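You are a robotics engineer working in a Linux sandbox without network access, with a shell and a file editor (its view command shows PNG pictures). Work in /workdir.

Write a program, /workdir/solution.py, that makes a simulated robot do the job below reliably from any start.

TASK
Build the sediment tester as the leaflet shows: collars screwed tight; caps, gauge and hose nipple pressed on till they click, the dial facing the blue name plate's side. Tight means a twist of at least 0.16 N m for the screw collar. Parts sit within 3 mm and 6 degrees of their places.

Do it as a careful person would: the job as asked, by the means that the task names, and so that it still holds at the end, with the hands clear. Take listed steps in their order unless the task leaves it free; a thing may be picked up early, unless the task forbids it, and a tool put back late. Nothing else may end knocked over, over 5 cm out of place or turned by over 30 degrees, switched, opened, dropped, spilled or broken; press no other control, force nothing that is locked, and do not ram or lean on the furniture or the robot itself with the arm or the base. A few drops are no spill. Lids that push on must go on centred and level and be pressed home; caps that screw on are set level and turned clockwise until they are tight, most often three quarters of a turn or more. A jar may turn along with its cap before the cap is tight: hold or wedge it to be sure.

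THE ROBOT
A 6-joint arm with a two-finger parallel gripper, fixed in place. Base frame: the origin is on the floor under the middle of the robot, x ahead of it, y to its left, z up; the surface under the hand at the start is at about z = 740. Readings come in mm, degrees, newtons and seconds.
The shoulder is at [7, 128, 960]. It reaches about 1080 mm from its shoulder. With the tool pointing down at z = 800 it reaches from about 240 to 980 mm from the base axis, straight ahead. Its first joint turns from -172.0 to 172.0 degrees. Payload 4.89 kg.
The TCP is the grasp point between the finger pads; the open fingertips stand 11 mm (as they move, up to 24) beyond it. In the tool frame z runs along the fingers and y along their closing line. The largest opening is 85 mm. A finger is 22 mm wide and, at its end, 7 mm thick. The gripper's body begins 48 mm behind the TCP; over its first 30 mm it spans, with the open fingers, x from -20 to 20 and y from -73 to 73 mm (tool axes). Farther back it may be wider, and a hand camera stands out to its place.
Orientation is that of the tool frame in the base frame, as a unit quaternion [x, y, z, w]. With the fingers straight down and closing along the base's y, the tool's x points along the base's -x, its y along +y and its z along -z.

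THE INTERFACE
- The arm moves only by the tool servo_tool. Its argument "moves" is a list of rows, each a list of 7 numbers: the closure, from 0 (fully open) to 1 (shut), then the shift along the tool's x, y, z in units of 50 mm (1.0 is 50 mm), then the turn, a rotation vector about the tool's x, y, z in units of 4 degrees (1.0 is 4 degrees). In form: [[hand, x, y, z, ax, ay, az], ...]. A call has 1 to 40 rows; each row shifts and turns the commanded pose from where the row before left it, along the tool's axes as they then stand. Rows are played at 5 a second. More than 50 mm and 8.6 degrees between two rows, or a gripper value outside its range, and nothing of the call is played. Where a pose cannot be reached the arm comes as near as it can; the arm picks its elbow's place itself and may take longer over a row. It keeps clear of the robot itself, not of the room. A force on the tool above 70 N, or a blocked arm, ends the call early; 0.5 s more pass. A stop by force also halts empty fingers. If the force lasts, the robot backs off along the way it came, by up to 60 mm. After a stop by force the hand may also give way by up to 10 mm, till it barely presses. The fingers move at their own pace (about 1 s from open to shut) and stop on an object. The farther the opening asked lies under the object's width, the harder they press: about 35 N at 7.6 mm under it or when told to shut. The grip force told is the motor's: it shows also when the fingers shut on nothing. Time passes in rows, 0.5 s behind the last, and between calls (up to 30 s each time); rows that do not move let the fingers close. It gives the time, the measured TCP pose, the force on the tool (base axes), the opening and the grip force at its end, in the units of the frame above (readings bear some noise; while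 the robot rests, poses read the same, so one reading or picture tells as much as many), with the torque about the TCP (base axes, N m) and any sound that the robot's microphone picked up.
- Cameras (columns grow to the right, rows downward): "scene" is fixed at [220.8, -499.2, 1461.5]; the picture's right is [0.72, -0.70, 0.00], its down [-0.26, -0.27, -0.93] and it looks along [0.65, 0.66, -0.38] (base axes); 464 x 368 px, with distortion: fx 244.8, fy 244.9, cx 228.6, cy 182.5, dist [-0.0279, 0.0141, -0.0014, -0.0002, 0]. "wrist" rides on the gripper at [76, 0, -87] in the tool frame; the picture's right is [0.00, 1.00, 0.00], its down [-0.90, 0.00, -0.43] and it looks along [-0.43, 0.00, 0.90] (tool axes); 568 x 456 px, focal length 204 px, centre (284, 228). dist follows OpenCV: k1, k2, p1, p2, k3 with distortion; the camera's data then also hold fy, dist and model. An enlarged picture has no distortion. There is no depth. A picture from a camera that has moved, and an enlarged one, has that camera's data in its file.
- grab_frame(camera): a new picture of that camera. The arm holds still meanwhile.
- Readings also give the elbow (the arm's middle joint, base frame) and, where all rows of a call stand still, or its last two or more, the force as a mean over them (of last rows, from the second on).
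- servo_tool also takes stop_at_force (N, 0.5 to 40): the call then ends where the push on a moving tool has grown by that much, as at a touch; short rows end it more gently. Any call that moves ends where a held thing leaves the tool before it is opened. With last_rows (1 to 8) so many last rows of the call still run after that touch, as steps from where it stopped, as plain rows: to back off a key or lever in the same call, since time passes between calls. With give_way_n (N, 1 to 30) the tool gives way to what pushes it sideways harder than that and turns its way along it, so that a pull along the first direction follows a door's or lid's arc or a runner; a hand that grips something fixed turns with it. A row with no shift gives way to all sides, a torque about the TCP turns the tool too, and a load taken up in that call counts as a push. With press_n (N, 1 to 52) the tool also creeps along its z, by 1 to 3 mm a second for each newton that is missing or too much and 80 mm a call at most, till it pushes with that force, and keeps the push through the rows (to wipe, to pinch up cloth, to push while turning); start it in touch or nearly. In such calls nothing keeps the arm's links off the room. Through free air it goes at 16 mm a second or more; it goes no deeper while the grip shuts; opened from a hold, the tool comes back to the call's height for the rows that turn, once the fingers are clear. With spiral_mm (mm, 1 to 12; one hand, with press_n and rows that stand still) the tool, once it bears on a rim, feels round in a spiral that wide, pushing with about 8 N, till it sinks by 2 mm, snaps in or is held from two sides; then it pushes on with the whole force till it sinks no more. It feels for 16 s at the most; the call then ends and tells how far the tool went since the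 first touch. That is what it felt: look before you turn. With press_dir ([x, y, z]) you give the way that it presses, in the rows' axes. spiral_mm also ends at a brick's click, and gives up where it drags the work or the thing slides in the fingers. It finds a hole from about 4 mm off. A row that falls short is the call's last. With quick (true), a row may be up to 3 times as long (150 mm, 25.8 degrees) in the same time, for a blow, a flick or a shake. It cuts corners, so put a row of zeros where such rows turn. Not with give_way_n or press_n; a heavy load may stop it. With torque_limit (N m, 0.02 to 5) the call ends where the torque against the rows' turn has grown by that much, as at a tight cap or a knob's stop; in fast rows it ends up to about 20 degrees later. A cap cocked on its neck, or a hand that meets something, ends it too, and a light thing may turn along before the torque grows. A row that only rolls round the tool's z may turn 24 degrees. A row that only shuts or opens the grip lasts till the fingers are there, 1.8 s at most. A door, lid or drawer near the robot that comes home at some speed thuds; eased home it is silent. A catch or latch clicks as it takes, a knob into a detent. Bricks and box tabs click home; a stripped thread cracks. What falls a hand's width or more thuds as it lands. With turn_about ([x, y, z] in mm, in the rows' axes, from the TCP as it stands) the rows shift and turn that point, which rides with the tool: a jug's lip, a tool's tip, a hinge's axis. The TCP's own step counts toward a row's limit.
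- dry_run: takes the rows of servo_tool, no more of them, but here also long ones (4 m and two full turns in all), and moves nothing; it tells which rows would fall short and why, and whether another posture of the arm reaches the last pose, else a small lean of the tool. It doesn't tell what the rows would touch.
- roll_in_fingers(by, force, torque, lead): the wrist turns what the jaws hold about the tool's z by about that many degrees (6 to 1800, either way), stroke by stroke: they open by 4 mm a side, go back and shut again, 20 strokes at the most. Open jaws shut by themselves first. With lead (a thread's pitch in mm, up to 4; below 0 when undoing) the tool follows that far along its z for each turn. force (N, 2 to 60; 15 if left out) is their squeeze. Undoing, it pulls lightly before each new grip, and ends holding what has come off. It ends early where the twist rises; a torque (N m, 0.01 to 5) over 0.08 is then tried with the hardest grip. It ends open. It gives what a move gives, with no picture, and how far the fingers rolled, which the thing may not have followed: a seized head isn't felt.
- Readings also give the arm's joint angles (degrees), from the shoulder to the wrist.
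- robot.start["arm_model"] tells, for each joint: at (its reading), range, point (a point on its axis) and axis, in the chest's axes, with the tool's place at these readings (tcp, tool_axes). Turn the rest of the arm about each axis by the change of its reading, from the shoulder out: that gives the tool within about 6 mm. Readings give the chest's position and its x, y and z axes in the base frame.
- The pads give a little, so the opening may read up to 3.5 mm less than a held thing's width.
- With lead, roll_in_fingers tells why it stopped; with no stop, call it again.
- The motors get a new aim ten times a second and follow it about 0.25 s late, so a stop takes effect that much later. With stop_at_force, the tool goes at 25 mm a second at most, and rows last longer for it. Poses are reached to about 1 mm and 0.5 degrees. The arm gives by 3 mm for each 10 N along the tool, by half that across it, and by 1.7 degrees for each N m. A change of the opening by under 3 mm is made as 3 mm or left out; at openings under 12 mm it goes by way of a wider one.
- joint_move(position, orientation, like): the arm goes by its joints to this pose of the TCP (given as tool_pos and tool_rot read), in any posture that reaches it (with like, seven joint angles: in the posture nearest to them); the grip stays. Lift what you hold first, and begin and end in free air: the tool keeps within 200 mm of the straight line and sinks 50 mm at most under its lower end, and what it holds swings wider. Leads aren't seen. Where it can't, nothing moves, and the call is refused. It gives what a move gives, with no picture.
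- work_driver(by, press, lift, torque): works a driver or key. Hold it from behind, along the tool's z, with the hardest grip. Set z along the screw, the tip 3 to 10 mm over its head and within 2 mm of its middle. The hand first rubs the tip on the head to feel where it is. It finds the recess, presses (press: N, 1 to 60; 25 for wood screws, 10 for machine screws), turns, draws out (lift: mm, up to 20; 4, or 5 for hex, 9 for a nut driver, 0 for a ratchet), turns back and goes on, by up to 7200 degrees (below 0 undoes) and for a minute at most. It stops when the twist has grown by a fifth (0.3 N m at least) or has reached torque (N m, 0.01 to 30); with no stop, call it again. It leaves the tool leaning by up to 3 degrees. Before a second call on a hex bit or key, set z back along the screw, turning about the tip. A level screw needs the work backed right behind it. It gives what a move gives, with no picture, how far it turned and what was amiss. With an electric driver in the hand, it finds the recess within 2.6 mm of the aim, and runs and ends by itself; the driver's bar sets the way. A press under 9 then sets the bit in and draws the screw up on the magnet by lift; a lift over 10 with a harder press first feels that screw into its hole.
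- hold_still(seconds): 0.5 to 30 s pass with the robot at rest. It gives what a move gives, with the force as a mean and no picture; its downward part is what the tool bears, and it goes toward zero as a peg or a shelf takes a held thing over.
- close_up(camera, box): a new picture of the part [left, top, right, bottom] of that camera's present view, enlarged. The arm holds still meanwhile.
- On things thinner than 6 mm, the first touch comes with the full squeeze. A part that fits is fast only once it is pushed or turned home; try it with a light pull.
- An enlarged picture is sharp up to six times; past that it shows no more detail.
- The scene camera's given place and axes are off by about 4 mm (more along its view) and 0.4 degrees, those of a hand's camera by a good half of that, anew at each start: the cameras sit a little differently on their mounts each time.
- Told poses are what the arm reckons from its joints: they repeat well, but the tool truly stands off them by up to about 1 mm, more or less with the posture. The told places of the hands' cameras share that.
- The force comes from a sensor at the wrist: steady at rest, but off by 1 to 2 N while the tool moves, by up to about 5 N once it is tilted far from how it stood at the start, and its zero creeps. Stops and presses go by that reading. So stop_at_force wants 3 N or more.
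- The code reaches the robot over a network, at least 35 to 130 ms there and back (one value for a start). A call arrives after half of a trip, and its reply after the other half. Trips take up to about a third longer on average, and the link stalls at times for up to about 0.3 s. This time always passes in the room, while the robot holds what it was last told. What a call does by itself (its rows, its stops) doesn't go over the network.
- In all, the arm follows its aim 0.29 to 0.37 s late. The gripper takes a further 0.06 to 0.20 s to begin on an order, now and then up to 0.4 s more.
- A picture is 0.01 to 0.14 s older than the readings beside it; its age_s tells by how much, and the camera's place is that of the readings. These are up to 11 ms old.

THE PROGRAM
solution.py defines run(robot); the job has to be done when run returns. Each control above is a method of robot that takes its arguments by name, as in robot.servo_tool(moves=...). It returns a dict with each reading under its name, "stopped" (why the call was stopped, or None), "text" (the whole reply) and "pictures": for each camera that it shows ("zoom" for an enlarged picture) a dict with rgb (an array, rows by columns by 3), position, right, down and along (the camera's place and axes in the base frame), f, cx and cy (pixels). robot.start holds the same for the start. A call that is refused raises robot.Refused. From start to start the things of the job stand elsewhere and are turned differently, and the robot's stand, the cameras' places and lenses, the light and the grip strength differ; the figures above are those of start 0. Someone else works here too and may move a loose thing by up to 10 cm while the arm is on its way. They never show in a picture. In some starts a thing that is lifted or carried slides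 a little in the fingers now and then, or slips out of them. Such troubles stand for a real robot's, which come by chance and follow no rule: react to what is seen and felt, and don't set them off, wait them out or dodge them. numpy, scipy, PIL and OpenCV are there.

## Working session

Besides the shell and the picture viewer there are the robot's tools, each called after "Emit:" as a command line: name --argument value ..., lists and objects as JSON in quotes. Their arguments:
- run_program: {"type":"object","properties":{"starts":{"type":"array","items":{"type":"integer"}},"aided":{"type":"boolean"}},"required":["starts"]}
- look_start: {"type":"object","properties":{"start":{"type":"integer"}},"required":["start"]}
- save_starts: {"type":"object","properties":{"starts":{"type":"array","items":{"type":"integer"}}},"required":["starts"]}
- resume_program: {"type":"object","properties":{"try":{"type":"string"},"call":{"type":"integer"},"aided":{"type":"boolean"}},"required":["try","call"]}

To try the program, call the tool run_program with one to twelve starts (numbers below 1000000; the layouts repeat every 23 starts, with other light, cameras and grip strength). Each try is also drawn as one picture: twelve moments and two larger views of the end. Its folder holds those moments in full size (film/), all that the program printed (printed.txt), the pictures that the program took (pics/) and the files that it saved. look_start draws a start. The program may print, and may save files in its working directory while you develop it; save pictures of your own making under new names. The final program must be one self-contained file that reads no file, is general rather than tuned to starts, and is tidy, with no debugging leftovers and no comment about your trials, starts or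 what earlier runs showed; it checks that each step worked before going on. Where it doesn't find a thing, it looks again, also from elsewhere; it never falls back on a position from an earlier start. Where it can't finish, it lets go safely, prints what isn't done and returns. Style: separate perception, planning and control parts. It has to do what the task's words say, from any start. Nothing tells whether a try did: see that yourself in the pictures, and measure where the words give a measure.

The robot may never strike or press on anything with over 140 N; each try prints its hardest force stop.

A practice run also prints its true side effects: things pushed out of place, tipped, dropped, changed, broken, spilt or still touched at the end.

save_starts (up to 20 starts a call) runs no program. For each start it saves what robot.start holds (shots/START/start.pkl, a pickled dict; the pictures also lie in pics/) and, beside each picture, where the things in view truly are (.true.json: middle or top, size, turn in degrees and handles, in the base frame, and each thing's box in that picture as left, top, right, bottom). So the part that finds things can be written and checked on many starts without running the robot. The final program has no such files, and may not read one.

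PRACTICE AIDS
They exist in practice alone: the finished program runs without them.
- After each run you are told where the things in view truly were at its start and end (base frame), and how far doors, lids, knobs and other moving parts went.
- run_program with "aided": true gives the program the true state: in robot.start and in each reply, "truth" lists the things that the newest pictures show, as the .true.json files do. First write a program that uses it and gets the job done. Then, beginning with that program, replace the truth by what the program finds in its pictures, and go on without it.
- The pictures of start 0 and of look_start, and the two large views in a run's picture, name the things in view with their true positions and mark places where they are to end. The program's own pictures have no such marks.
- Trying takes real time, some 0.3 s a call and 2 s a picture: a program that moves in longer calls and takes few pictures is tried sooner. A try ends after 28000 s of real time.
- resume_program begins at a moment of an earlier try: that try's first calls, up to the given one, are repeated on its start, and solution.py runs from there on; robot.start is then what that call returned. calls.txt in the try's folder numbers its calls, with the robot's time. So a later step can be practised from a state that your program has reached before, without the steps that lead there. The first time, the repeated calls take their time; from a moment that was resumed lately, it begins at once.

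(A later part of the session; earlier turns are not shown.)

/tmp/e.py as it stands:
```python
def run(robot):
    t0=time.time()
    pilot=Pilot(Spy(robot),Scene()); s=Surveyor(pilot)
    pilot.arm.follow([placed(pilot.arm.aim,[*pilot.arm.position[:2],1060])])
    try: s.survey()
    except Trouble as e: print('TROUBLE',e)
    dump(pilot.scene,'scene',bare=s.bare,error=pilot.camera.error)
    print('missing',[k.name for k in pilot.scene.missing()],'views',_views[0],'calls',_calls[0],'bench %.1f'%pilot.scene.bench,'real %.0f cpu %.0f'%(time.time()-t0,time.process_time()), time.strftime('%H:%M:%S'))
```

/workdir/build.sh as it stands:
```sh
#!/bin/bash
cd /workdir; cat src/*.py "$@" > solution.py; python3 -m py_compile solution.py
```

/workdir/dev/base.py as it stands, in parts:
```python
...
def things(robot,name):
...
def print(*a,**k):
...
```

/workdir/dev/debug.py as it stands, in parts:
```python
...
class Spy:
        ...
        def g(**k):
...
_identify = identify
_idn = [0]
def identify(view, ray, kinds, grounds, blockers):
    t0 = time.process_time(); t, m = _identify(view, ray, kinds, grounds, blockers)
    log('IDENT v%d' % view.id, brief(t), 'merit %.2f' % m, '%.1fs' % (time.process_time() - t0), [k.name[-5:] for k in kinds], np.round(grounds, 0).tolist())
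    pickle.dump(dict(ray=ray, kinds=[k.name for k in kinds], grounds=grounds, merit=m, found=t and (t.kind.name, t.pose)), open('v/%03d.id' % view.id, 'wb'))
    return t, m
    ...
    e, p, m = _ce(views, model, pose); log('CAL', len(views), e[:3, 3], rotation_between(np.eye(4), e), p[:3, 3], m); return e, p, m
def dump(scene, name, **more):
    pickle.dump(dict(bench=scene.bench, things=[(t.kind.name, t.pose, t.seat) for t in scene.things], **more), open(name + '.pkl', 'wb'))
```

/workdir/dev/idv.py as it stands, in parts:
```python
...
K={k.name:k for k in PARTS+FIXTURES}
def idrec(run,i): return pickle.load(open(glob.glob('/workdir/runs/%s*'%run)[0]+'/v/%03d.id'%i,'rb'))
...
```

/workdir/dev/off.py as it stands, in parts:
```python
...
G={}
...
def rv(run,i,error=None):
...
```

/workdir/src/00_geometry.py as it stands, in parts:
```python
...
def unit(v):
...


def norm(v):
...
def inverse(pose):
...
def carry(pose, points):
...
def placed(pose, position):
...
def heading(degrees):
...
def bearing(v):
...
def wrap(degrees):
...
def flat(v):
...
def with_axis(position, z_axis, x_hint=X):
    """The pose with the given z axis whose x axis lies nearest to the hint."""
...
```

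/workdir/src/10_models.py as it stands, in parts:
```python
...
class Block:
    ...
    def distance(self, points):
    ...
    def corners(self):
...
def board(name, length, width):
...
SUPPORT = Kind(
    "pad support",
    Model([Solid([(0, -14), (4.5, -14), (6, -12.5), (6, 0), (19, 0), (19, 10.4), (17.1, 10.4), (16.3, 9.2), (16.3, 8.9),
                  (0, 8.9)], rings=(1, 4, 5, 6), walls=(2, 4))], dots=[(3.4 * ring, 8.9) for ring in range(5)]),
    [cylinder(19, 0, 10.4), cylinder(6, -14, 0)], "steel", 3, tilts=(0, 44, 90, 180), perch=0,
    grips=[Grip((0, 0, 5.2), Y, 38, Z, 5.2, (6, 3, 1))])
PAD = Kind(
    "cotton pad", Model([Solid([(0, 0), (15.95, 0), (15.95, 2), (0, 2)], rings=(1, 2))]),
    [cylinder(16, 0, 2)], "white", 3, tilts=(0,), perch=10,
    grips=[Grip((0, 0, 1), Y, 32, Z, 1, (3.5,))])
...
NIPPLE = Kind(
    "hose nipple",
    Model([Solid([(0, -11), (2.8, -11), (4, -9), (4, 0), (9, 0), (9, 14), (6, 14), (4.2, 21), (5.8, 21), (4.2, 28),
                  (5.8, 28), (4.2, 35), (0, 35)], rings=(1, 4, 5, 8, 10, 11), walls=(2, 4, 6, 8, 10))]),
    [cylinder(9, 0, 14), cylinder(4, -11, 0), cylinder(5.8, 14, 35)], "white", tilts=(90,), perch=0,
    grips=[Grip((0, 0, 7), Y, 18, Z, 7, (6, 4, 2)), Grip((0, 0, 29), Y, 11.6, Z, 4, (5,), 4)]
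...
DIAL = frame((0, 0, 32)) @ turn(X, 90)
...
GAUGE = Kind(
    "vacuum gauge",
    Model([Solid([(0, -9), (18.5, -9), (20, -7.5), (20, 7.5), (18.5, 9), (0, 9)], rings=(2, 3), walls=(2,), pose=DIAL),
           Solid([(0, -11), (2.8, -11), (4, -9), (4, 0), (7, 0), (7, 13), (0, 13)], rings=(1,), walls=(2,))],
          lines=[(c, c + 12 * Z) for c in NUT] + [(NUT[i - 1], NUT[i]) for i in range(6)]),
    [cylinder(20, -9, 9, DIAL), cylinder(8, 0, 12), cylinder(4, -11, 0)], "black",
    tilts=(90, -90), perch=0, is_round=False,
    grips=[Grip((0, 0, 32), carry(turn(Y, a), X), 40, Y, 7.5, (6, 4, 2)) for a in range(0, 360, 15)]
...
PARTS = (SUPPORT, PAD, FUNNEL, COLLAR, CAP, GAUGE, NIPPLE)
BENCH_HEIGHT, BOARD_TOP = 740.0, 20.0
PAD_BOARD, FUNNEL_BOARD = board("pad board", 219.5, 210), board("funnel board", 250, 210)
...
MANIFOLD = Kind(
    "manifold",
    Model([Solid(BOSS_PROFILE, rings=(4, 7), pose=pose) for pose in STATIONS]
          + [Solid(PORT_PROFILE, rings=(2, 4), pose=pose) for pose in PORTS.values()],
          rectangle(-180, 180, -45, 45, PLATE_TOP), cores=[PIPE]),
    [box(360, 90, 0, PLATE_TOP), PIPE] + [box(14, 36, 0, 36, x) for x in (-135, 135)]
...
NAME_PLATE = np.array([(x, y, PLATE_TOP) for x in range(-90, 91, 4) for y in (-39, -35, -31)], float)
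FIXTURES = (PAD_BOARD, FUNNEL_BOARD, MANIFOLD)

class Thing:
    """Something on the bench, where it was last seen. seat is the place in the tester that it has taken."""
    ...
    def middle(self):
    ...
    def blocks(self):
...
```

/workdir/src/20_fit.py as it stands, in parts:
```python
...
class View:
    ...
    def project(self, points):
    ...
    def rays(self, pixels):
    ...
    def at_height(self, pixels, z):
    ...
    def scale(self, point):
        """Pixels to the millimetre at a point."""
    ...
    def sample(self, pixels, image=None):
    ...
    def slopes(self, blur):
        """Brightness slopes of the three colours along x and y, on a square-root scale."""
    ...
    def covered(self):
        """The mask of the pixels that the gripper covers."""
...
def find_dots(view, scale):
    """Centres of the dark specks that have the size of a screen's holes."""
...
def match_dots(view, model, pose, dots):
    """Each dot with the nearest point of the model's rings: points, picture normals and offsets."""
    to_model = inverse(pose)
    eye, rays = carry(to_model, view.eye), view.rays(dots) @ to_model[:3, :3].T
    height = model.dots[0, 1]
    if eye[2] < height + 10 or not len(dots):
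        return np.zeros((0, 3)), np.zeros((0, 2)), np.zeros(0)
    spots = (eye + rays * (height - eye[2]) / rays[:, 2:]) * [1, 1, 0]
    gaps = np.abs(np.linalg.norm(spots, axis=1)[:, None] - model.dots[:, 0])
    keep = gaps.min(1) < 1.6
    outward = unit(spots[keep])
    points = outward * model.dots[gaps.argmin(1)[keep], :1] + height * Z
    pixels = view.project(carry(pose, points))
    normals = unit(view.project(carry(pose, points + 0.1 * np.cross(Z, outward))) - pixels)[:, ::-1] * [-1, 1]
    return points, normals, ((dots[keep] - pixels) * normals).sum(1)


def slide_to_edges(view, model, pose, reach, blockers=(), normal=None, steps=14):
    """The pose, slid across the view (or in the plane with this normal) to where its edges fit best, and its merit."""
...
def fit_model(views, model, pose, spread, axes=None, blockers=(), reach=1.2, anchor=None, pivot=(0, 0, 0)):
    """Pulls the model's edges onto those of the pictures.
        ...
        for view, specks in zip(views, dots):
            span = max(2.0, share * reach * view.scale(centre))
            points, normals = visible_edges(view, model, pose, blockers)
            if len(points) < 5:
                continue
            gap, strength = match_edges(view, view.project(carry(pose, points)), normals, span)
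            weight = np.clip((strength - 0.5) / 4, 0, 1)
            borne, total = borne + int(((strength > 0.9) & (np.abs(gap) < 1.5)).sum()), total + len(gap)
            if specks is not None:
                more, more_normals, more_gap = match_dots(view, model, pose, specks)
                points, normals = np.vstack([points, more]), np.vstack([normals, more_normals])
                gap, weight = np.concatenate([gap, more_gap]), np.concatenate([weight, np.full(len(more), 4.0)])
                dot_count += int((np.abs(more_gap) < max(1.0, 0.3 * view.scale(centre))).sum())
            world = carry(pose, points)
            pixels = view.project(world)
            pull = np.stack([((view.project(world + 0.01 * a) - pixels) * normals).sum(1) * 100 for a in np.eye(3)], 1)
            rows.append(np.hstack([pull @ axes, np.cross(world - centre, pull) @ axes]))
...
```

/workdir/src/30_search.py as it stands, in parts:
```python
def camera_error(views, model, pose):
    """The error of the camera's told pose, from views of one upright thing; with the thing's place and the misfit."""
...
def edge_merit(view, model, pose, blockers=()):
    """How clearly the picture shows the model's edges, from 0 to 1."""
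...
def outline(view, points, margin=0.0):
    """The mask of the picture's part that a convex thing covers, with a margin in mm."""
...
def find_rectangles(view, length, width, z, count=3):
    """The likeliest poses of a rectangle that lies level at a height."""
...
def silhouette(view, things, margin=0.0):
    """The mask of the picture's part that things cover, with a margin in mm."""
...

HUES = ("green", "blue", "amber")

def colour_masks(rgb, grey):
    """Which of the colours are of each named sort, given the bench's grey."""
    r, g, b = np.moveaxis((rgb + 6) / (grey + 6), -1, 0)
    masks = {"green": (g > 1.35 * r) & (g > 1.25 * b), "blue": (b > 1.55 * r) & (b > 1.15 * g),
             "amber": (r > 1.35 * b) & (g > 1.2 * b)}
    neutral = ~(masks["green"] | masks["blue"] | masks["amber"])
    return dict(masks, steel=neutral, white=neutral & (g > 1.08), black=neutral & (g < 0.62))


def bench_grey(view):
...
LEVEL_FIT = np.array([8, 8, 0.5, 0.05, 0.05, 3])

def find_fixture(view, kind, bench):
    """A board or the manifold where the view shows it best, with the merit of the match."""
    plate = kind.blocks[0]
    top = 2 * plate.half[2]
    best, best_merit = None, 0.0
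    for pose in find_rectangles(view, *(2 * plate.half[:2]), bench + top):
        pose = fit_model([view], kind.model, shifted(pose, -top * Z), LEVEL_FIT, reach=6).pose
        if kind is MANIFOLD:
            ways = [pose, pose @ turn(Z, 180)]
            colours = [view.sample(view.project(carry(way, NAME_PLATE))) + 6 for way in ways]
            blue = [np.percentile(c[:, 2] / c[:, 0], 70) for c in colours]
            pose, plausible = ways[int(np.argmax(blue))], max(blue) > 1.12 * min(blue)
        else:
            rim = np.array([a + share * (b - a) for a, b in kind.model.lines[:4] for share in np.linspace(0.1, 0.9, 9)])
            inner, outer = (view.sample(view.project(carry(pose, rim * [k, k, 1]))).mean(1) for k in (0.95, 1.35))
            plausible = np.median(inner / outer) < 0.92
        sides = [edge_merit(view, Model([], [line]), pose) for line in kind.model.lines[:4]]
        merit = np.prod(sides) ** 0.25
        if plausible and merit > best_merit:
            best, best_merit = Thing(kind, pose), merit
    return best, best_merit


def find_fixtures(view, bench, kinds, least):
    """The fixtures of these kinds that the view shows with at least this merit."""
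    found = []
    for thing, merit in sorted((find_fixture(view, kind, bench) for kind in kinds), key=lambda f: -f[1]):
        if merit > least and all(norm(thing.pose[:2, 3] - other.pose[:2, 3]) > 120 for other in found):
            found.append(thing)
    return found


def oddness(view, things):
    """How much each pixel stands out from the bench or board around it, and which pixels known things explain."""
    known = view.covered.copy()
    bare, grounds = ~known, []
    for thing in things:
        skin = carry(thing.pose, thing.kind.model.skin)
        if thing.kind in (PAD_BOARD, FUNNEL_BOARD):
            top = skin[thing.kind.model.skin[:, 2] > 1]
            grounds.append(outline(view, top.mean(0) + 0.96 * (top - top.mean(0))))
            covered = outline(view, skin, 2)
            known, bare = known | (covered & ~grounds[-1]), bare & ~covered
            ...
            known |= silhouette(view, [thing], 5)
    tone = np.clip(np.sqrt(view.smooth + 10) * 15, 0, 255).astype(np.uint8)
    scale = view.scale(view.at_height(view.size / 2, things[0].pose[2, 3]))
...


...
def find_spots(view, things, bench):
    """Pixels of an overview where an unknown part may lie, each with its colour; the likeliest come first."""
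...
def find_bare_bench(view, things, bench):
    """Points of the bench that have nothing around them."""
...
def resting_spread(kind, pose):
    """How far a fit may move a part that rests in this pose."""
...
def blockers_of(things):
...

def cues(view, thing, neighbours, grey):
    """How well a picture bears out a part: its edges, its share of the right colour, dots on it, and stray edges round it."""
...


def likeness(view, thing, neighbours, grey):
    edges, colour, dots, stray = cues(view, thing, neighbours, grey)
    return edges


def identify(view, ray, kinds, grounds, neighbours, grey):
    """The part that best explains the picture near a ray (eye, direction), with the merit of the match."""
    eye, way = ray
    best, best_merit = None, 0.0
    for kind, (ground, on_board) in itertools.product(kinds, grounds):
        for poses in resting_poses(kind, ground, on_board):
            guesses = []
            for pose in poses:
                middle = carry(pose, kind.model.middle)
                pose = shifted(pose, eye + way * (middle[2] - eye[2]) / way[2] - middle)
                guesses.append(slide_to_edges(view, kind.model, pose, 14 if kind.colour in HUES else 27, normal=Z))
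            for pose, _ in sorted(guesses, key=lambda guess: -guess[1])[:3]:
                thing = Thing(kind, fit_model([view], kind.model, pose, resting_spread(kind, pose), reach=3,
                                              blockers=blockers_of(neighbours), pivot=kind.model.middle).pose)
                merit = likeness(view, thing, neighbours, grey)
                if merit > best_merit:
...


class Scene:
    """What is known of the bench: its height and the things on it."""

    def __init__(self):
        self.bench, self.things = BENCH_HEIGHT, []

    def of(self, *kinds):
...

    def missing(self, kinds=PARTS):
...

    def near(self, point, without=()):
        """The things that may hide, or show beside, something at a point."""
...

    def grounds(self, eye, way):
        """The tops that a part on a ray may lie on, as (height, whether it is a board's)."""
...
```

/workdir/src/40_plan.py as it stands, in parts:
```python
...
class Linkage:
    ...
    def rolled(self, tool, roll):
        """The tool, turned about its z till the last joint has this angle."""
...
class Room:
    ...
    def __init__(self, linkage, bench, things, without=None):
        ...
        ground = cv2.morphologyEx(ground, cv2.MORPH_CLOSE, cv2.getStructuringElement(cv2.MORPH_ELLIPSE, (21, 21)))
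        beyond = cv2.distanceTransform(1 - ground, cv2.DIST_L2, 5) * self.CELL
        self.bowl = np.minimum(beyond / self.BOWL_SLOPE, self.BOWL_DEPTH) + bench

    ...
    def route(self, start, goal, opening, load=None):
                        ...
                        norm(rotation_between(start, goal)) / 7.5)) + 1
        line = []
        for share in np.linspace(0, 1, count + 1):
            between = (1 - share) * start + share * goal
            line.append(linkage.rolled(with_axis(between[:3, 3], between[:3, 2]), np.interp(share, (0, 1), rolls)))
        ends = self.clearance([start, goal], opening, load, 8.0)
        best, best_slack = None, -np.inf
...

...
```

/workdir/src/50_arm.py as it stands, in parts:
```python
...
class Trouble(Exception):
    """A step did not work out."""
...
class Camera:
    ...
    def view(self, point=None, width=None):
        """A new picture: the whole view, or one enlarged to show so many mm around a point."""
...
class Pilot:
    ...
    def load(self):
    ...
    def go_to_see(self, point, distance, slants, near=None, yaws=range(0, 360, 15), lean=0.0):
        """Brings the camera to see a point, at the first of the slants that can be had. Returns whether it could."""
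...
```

```bash
cd /workdir && python3 - <<'E'
p='/workdir/src/10_models.py'; s=open(p).read()
s=s.replace('"black",\n','"black and white",\n')
open(p,'w').write(s)
p='/workdir/src/30_search.py'; s=open(p).read()
s=s.replace('''    return dict(masks, steel=neutral, white=neutral & (g > 1.08), black=neutral & (g < 0.62))''','''    return {**masks, "steel": neutral, "white": neutral & (g > 1.0), "black and white": neutral & ((g < 0.65) | (g > 1.0))}''')
a=s.index("def cues"); b=s.index("def identify")
s=s[:a]+'''def likeness(view, thing, neighbours, grey):
    """How well a picture bears out a part: by its edges, its colour, the dots on it and the lack of stray edges round it."""
    inside = silhouette(view, [thing])
    if not inside.any() or colour_masks(view.smooth[inside], grey)[thing.kind.colour].mean() < 0.4:
        return 0.0
    around = silhouette(view, [thing], 10) & ~silhouette(view, [thing], 3) & ~view.covered
    for other in neighbours:
        explained = silhouette(view, [other], 3)
        if other.kind in BOARDS:
            explained &= ~board_top(view, other)
        around &= ~explained
    slope = np.sqrt(sum(g[around] ** 2 for g in view.slopes(1.8)).mean(1))
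    merit = edge_merit(view, thing.kind.model, thing.pose, blockers_of(neighbours)) - 0.6 * (slope > 5).sum() / max(len(slope), 100)
    dots = find_dots(view, view.scale(thing.middle))
    dots = dots[inside[dots[:, 1].astype(int), dots[:, 0].astype(int)]]
    on_rings = (np.abs(match_dots(view, thing.kind.model, thing.pose, dots)[2]) < 0.4 * view.scale(thing.middle)).sum()
    return merit + 0.005 * on_rings - 0.004 * max(len(dots) - on_rings - 12, 0)


'''+s[b:]
s=s.replace('''            for pose, _ in sorted(guesses, key=lambda guess: -guess[1])[:3]:
                thing = Thing(kind, fit_model([view], kind.model, pose, resting_spread(kind, pose), reach=3,
                                              blockers=blockers_of(neighbours), pivot=kind.model.middle).pose)
''','''            for pose, _ in sorted(guesses, key=lambda guess: -guess[1])[:3]:
                thing = Thing(kind, refit([view], kind, pose, neighbours, 3.5))
''')
s=s.replace('''def likeness(''','''def refit(views, kind, pose, neighbours, reach):
    """The pose of a resting part that has been found to within reach."""
    blockers = blockers_of(neighbours)
    pose = slide_to_edges(views[0], kind.model, pose, reach, blockers, Z, steps=9)[0]
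    return fit_model(views, kind.model, pose, resting_spread(kind, pose), blockers=blockers, reach=3, pivot=kind.model.middle).pose


def likeness(''')
a=s.index("    known = view.covered.copy()"); b=s.index("    tone = np.clip(np.sqrt(view.smooth")
s=s[:a]+'''    boards = [thing for thing in things if thing.kind in BOARDS]
    grounds = [board_top(view, board) for board in boards]
    bare = ~silhouette(view, boards, 2)
    known = view.covered | silhouette(view, [thing for thing in things if thing not in boards], 5)
    known |= ~np.any([bare] + grounds, 0)
'''+s[b:]
s=s.replace('''HUES = (''','''def board_top(view, board):
    """The mask of a board's top, less its rim."""
    top = board.blocks[0].corners()[1::2]
    return outline(view, top.mean(0) + 0.965 * (top - top.mean(0)))


HUES = (''')
open(p,'w').write(s)
p='/workdir/src/10_models.py'; s=open(p).read()
s=s.replace("FIXTURES = (PAD_BOARD, FUNNEL_BOARD, MANIFOLD)","BOARDS = (PAD_BOARD, FUNNEL_BOARD)\nFIXTURES = (*BOARDS, MANIFOLD)")
open(p,'w').write(s)
p='/workdir/src/20_fit.py'; s=open(p).read()
s=s.replace("    height = model.dots[0, 1]\n    if eye[2] < height + 10 or not len(dots):","    if not len(dots) or not len(model.dots) or eye[2] < model.dots[0, 1] + 10:")
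s=s.replace("    spots = (eye + rays * (height","    height = model.dots[0, 1]\n    spots = (eye + rays * (height")
s=s.replace("            if specks is not None:","            if specks is not None and share < 0.5:")
open(p,'w').write(s)
E
cat > /tmp/t.py <<'E'
import sys,time; sys.path.insert(0,'/workdir/dev')
from idv import *
import off
run=sys.argv[1]
S=pickle.load(open(f'/workdir/runs/{run}/scene.pkl','rb'))
sc=Scene(); sc.bench=S['bench']; sc.things=[Thing(K[n],T) for n,T,_ in S['things'][:3]]
ids=sorted(int(f[-6:-3]) for f in glob.glob(f'/workdir/runs/{run}/v/*.id'))
grey=bench_grey(rv(run,2))
rec=[]; lk0=likeness
def lk(view,thing,nb,grey):
    c=lk0(view,thing,nb,grey); rec.append((thing,c)); return c
off.G['likeness']=lk
for i in ids:
    v=rv(run,i); d=idrec(run,i)
    if norm(v.error[:3,3])==0: continue
    kinds=[K[n] for n in d['kinds']]
    if kinds[0].colour not in HUES: kinds=[SUPPORT,PAD,GAUGE,NIPPLE]
    P=v.at_height(v.project(d['ray'][0]+d['ray'][1]*400),765)
    t0=time.time(); rec.clear(); t,m=identify(v,d['ray'],kinds,d['grounds'],sc.near(P),grey)
    out=''; seen=set()
    for t,c in sorted(rec,key=lambda r:-r[1]):
        key=(t.kind.name,round(t.tilt/20),round(t.middle[2]/4))
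        if c>.28 and key not in seen and len(seen)<3: seen.add(key); out+=' | %s t%.0f z%.0f %.2f'%(t.kind.name[-5:],t.tilt,t.middle[2],c)
    if out: print(i,'%.0fs'%(time.time()-t0),out)
E
python3 /tmp/t.py 021_start0 > /tmp/o0 & python3 /tmp/t.py 021_start3 > /tmp/o3; wait; cat /tmp/o0 /tmp/o3
```

```text
43 1s  | t cap t0 z766 0.72 | t cap t180 z766 0.47
44 1s  | t cap t0 z766 0.73 | t cap t180 z766 0.50
45 1s  | t cap t0 z766 0.56 | t cap t180 z766 0.50
46 2s  | pport t0 z759 1.01 | pport t46 z772 0.56 | pport t0 z772 0.45
47 2s  | pport t0 z753 0.87 | pport t45 z752 0.37
48 2s  | n pad t0 z771 0.87 | n pad t0 z761 0.49
50 4s  | pport t45 z752 0.50 | pport t46 z772 0.38 | pport t88 z759 0.31
52 3s  | n pad t0 z771 0.79 | n pad t0 z761 0.44
53 4s  | pport t94 z759 0.39
54 5s  | n pad t0 z771 0.81 | n pad t0 z761 0.44
56 2s  | pport t95 z759 0.45
58 1s  | ollar t0 z774 0.66 | ollar t180 z774 0.29
59 2s  | unnel t0 z798 0.76 | unnel t0 z778 0.43
60 1s  | unnel t0 z798 0.77 | unnel t0 z778 0.45
61 1s  | unnel t0 z798 0.72
62 1s  | ollar t0 z774 0.64
63 1s  | ollar t0 z774 0.70
64 2s  | gauge t90 z749 0.48 | gauge t90 z749 0.39 | pport t0 z752 0.38
65 4s  | ipple t91 z749 0.44 | ipple t90 z769 0.31
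66 4s  | gauge t90 z749 0.47
67 4s  | gauge t90 z749 0.45 | pport t180 z772 0.41 | pport t0 z752 0.33
68 4s  | pport t93 z759 0.31
71 2s  | pport t90 z779 0.38
73 2s  | ipple t91 z749 0.40
53 1s  | t cap t0 z766 0.73 | t cap t180 z766 0.45
54 1s  | t cap t0 z766 0.75 | t cap t180 z766 0.49
55 1s  | t cap t0 z766 0.68 | t cap t180 z766 0.52
56 2s  | pport t0 z758 1.05 | pport t47 z772 0.50 | pport t180 z772 0.40
57 2s  | pport t0 z758 0.73 | pport t180 z772 0.49 | n pad t0 z771 0.33
58 3s  | n pad t0 z771 0.93 | pport t95 z779 0.53 | n pad t0 z761 0.49
59 1s  | pport t93 z759 0.53 | pport t90 z759 0.42
60 2s  | pport t0 z752 0.93 | pport t180 z752 0.31 | pport t44 z752 0.31
61 3s  | n pad t0 z771 0.87 | n pad t0 z761 0.48 | pport t44 z772 0.29
62 4s  | pport t94 z759 0.43 | pport t88 z759 0.28
63 4s  | n pad t0 z771 0.93 | pport t180 z772 0.31 | pport t0 z758 0.31
64 4s  | pport t43 z772 0.29 | pport t0 z772 0.28
68 1s  | ollar t0 z774 0.73
69 1s  | ollar t0 z774 0.74
70 1s  | ollar t0 z774 0.72
71 1s  | unnel t0 z797 0.77 | unnel t0 z777 0.44 | unnel t95 z759 0.30
72 1s  | unnel t0 z797 0.77 | unnel t0 z777 0.46
73 1s  | unnel t0 z797 0.76 | unnel t0 z777 0.46
74 2s  | gauge t90 z749 0.59 | gauge t90 z749 0.53 | pport t0 z752 0.38
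75 2s  | ipple t91 z749 0.45
```

```bash
cd /workdir && python3 - <<'E'
p='/workdir/src/10_models.py'; s=open(p).read()
s=s.replace('''NUT = [''','''GAUGE_FACE = carry(DIAL, [radius * heading(a) + 9 * Z for radius in (6, 12) for a in range(0, 360, 30)])
NUT = [''')
open(p,'w').write(s)
p='/workdir/src/30_search.py'; s=open(p).read()
s=s.replace('''        return 0.0
    around = silhouette''','''        return 0.0
    if thing.kind is GAUGE:
        dial_shows = carry(inverse(thing.pose), view.eye)[1] < 0
        face = view.sample(view.project(carry(thing.pose, GAUGE_FACE * (1, 1 if dial_shows else -1, 1))))
        if dial_shows != (np.median(face) > 0.8 * grey.mean()):
            return 0.0
    around = silhouette''')
s=s.replace('''    return merit + 0.005 * on_rings - 0.004 * max(len(dots) - on_rings - 12, 0)''','''    if thing.kind is SUPPORT:
        return merit + 0.005 * on_rings - 0.004 * max(len(dots) - on_rings - 12, 0) - 0.12 * (thing.tilt > 70)
    return merit - 0.004 * max(len(dots) - 30, 0)''')
s=s.replace('''def find_fixture(view, kind, bench):
    """A board or the manifold where the view shows it best, with the merit of the match."""''','''def find_fixture(view, kind, scene):
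    """A board or the manifold where the view shows it best, with the merit of the match."""''')
s=s.replace('''    for pose in find_rectangles(view, *(2 * plate.half[:2]), bench + top):
''','''    for pose in find_rectangles(view, *(2 * plate.half[:2]), scene.bench + top):
        if any(norm(pose[:2, 3] - other.pose[:2, 3]) < 120 for other in scene.of(*FIXTURES) if other.kind is not kind):
            continue
''')
s=s.replace("def find_fixtures(view, bench, kinds, least):\n    \"\"\"The fixtures of these kinds that the view shows with at least this merit.\"\"\"","def find_fixtures(view, scene, least):\n    \"\"\"The missing fixtures that the view shows with at least this merit.\"\"\"")
s=s.replace("(find_fixture(view, kind, bench) for kind in kinds)","(find_fixture(view, kind, scene) for kind in scene.missing(FIXTURES))")
s=s.replace("        self.bench, self.things = BENCH_HEIGHT, []","        self.bench, self.grey, self.things = BENCH_HEIGHT, None, []")
s=s.replace('''"""What is known of the bench: its height and the things on it."""''','''"""What is known of the bench: its height, its colour and the things on it."""''')
s=s.replace('''    def grounds(self''','''    def has_room_for(self, thing):
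        """Whether a part can lie there, with what else is known to."""
        core = carry(thing.pose, (thing.kind.model.middle + thing.kind.model.skin) / 2)
        others = [other for other in self.near(thing.middle, [thing]) if other.kind not in BOARDS]
        return all(block.distance(core).min() > 0 for other in others for block in other.blocks)

    def grounds(self''')
open(p,'w').write(s)

p='/workdir/src/40_plan.py'; s=open(p).read()
s=s.replace('''        line = []
        for share in np.linspace(0, 1, count + 1):
            between = (1 - share) * start + share * goal
            line.append(linkage.rolled(with_axis(between[:3, 3], between[:3, 2]), np.interp(share, (0, 1), rolls)))
''','''        polar = np.array([(bearing(p), norm(p[:2]), p[2]) for p in (start[:3, 3] - linkage.base, goal[:3, 3] - linkage.base)])
        line = []
        for share in np.linspace(0, 1, count + 1):
            angle, radius, height = (1 - share, share) @ polar
            tool = with_axis(linkage.base + radius * heading(angle) + height * Z, (1 - share) * start[:3, 2] + share * goal[:3, 2])
            line.append(linkage.rolled(tool, np.interp(share, (0, 1), rolls)))
''')
s=s.replace("beyond = cv2.distanceTransform(1 - ground, cv2.DIST_L2, 5) * self.CELL\n        self.bowl = np.minimum(beyond / self.BOWL_SLOPE, self.BOWL_DEPTH) + bench","beyond = np.minimum(cv2.distanceTransform(1 - ground, cv2.DIST_L2, 5), self.CELLS) * self.CELL\n        self.bowl = np.minimum(beyond / self.BOWL_SLOPE, self.BOWL_DEPTH) + bench")
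open(p,'w').write(s)
E
cat > src/60_survey.py <<'E'


# =============================================================================
# The job
# =============================================================================

class Surveyor:
    """Takes the camera round the bench and keeps the scene up to date."""

    HEIGHT, FIELD = 415.0, 640.0
    LIKELY, CERTAIN = 0.35, 0.6

    def __init__(self, pilot):
        self.pilot, self.camera, self.scene = pilot, pilot.camera, pilot.scene
        self.bare, self.dismissed = np.zeros((0, 3)), []

    def overview(self, point, height=HEIGHT):
        """A picture of the bench around a point, or None where the arm cannot get."""
        point = np.array([point[0], point[1], self.scene.bench])
        yaws = bearing(point - self.pilot.linkage.base) + np.array([-15, 0, 15])
        for slant in (10, 18, 26, 34):
            if self.pilot.go_to_see(point, height / np.cos(np.radians(slant)), [slant], yaws=yaws):
                return self.camera.view(point, self.FIELD * height / self.HEIGHT)
        return None

    def find_fixtures(self):
        """Sweeps over the bench, from the middle outward, till both boards and the manifold are found."""
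        base, scene = self.pilot.linkage.base, self.scene
        for radius, swing in itertools.product((700, 520), (0, 22, 44, -22, 66, -44, 88)):
            view = self.overview(base + radius * heading(swing))
            for guess in find_fixtures(view, scene, 0.35) if view else []:
                view = self.overview(guess.middle)
                for thing in find_fixtures(view, scene, 0.5) if view else []:
                    if norm(thing.middle - guess.middle) < 50:
                        scene.things.append(thing)
                        scene.grey = bench_grey(view) if scene.grey is None or thing.kind is MANIFOLD else scene.grey
            if not scene.missing(FIXTURES):
                return
        raise Trouble("cannot find the " + " or the ".join(kind.name for kind in scene.missing(FIXTURES)))

    def examine(self, ray, colour, without=()):
        """Enlarges the view along a ray. Returns the likeliest part there, its merit and the picture."""
        scene, (eye, way) = self.scene, ray
        point = eye + way * (scene.bench + 25 - eye[2]) / way[2]
        kinds = [kind for kind in PARTS if (kind.colour == colour if colour in HUES else kind.colour not in HUES)]
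        view = self.camera.view(point, 130)
        return (*identify(view, ray, kinds, scene.grounds(*ray), scene.near(point, without), scene.grey), view)

    def confirm(self, thing, first_view):
        """Whether a doubtful part shows at the same place from another side; the two views then fix its pose."""
        scene, middle = self.scene, thing.middle
        seen_along = bearing(middle - first_view.eye)
        open_side = sum((unit(flat(other.middle - middle)) for other in scene.near(middle, [thing])), np.zeros(3))
        yaws = [yaw for yaw in range(0, 360, 15) if abs(wrap(yaw - seen_along)) > 45 and heading(yaw) @ open_side >= 0]
        if not self.pilot.go_to_see(middle, 230, (25, 10), yaws=yaws):
            return True
        eye = carry(self.pilot.arm.pose, self.camera.mount[:3, 3])
        found, merit, view = self.examine((eye, middle - eye), thing.kind.colour, [thing])
        if merit < self.LIKELY or found.kind is not thing.kind or (norm(found.middle - middle) > 5 and merit < self.CERTAIN):
            return False
        thing.pose = refit([view, first_view], thing.kind, found.pose, scene.near(middle, [thing]), 1.0)
        return True

    def scan(self, point, kinds=PARTS, height=HEIGHT, enough=99):
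        """Looks around a point for missing parts of these kinds, till it has found enough."""
        scene, view = self.scene, self.overview(point, height)
        if view is None:
            return
        for fixture in scene.of(*FIXTURES):
            if norm(fixture.pose[:2, 3] - point[:2]) < 100:
                level = placed(fixture.pose, [*fixture.pose[:2, 3], scene.bench])
                fixture.pose = fit_model([view], fixture.kind.model, level, LEVEL_FIT, reach=6).pose
        tried, doubtful, misses = list(self.dismissed), [], 0
        while misses < 3 and enough:
            colours = [kind.colour if kind.colour in HUES else None for kind in scene.missing(kinds)]
            spots = [(view.at_height(pixel, scene.bench + 20), pixel, colour)
                     for pixel, colour in find_spots(view, scene.things, scene.bench) if colour in colours]
            spots = [s for s in spots if norm((s[0] - point)[:2]) < 0.62 * height and all(norm(s[0] - t) > 15 for t in tried)]
            if not spots:
                break
            spot, pixel, colour = spots[0]
            tried.append(spot)
            thing, merit, close_view = self.examine((view.eye, view.rays(pixel)), colour)
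            if merit > self.LIKELY and scene.missing([thing.kind]) and scene.has_room_for(thing):
                scene.things.append(thing)
                doubtful += [(thing, close_view, spot)] * (merit < self.CERTAIN and colour is None)
                enough -= thing.kind in kinds
            else:
                misses += 1
        self.bare = np.vstack([self.bare, find_bare_bench(view, scene.things, scene.bench)])
        for thing, close_view, spot in doubtful:
            if not self.confirm(thing, close_view):
                scene.things.remove(thing)
                self.dismissed.append(spot)

    def calibrate(self):
        """Finds the error of the camera's told pose, and the bench's height, from views all round a pad."""
        pilot, scene = self.pilot, self.scene
        for attempt in range(5):
            self.scan(scene.of(PAD_BOARD)[0].middle + 30 * attempt * heading(120 * attempt), [PAD], enough=1)
            if not scene.of(PAD):
                continue
            pad = scene.of(PAD)[0]
            outward, views = bearing(pad.middle - pilot.linkage.base), []
            for yaw, lean, slant in ((0, 25, 28), (0, -25, 25), (-90, 0, 0), (-90, 0, 36), (0, 0, 0), (80, 0, 36), (80, 0, 0)):
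                if pilot.go_to_see(pad.middle, 175, [slant], yaws=outward + yaw + np.array([-15, 0, 15]), lean=lean):
                    views.append(self.camera.view(pad.middle, 65))
            error, pose, misfit = camera_error(views, PAD.model, pad.pose)
            scene.things = scene.of(*FIXTURES)
            bench = pose[2, 3] - PAD.perch - BOARD_TOP
            if misfit < 1.5 and abs(bench - scene.bench) < 6:
                self.camera.error, scene.bench = self.camera.error @ error, bench
                return
        raise Trouble("cannot calibrate the camera on a pad")

    def find_parts(self, kinds=PARTS):
        """Looks over the boards and the manifold, then all round them, till no part of these kinds is missing."""
        scene, self.dismissed = self.scene, []
        for reach, height in ((0, self.HEIGHT), (150, 340), (260, self.HEIGHT)):
            for kind, side in itertools.product(FIXTURES, (0, 90, 180, 270) if reach else (0,)):
                if scene.missing(kinds):
                    self.scan(carry(scene.of(kind)[0].pose, reach * heading(side)), height=height)

    def survey(self):
        self.find_fixtures()
        self.calibrate()
        self.find_parts()
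E
python3 - <<'E'
p='/workdir/dev/debug.py'; s=open(p).read()
s=s.replace("def identify(view, ray, kinds, grounds, blockers):","def identify(view, ray, kinds, grounds, *more):").replace("_identify(view, ray, kinds, grounds, blockers)","_identify(view, ray, kinds, grounds, *more)")
s=s.replace(", [k.name[-5:] for k in kinds], np.round(grounds, 0).tolist())",")")
s=s.replace("def dump(scene, name, **more):\n    pickle.dump(dict(bench=scene.bench,","def dump(scene, name, **more):\n    pickle.dump(dict(bench=scene.bench, grey=scene.grey,")
open(p,'w').write(s)
E
sed -i 's/1060\])\])/1070])])/' /tmp/e.py; ./build.sh dev/debug.py /tmp/e.py
```

```text
(no output)
```

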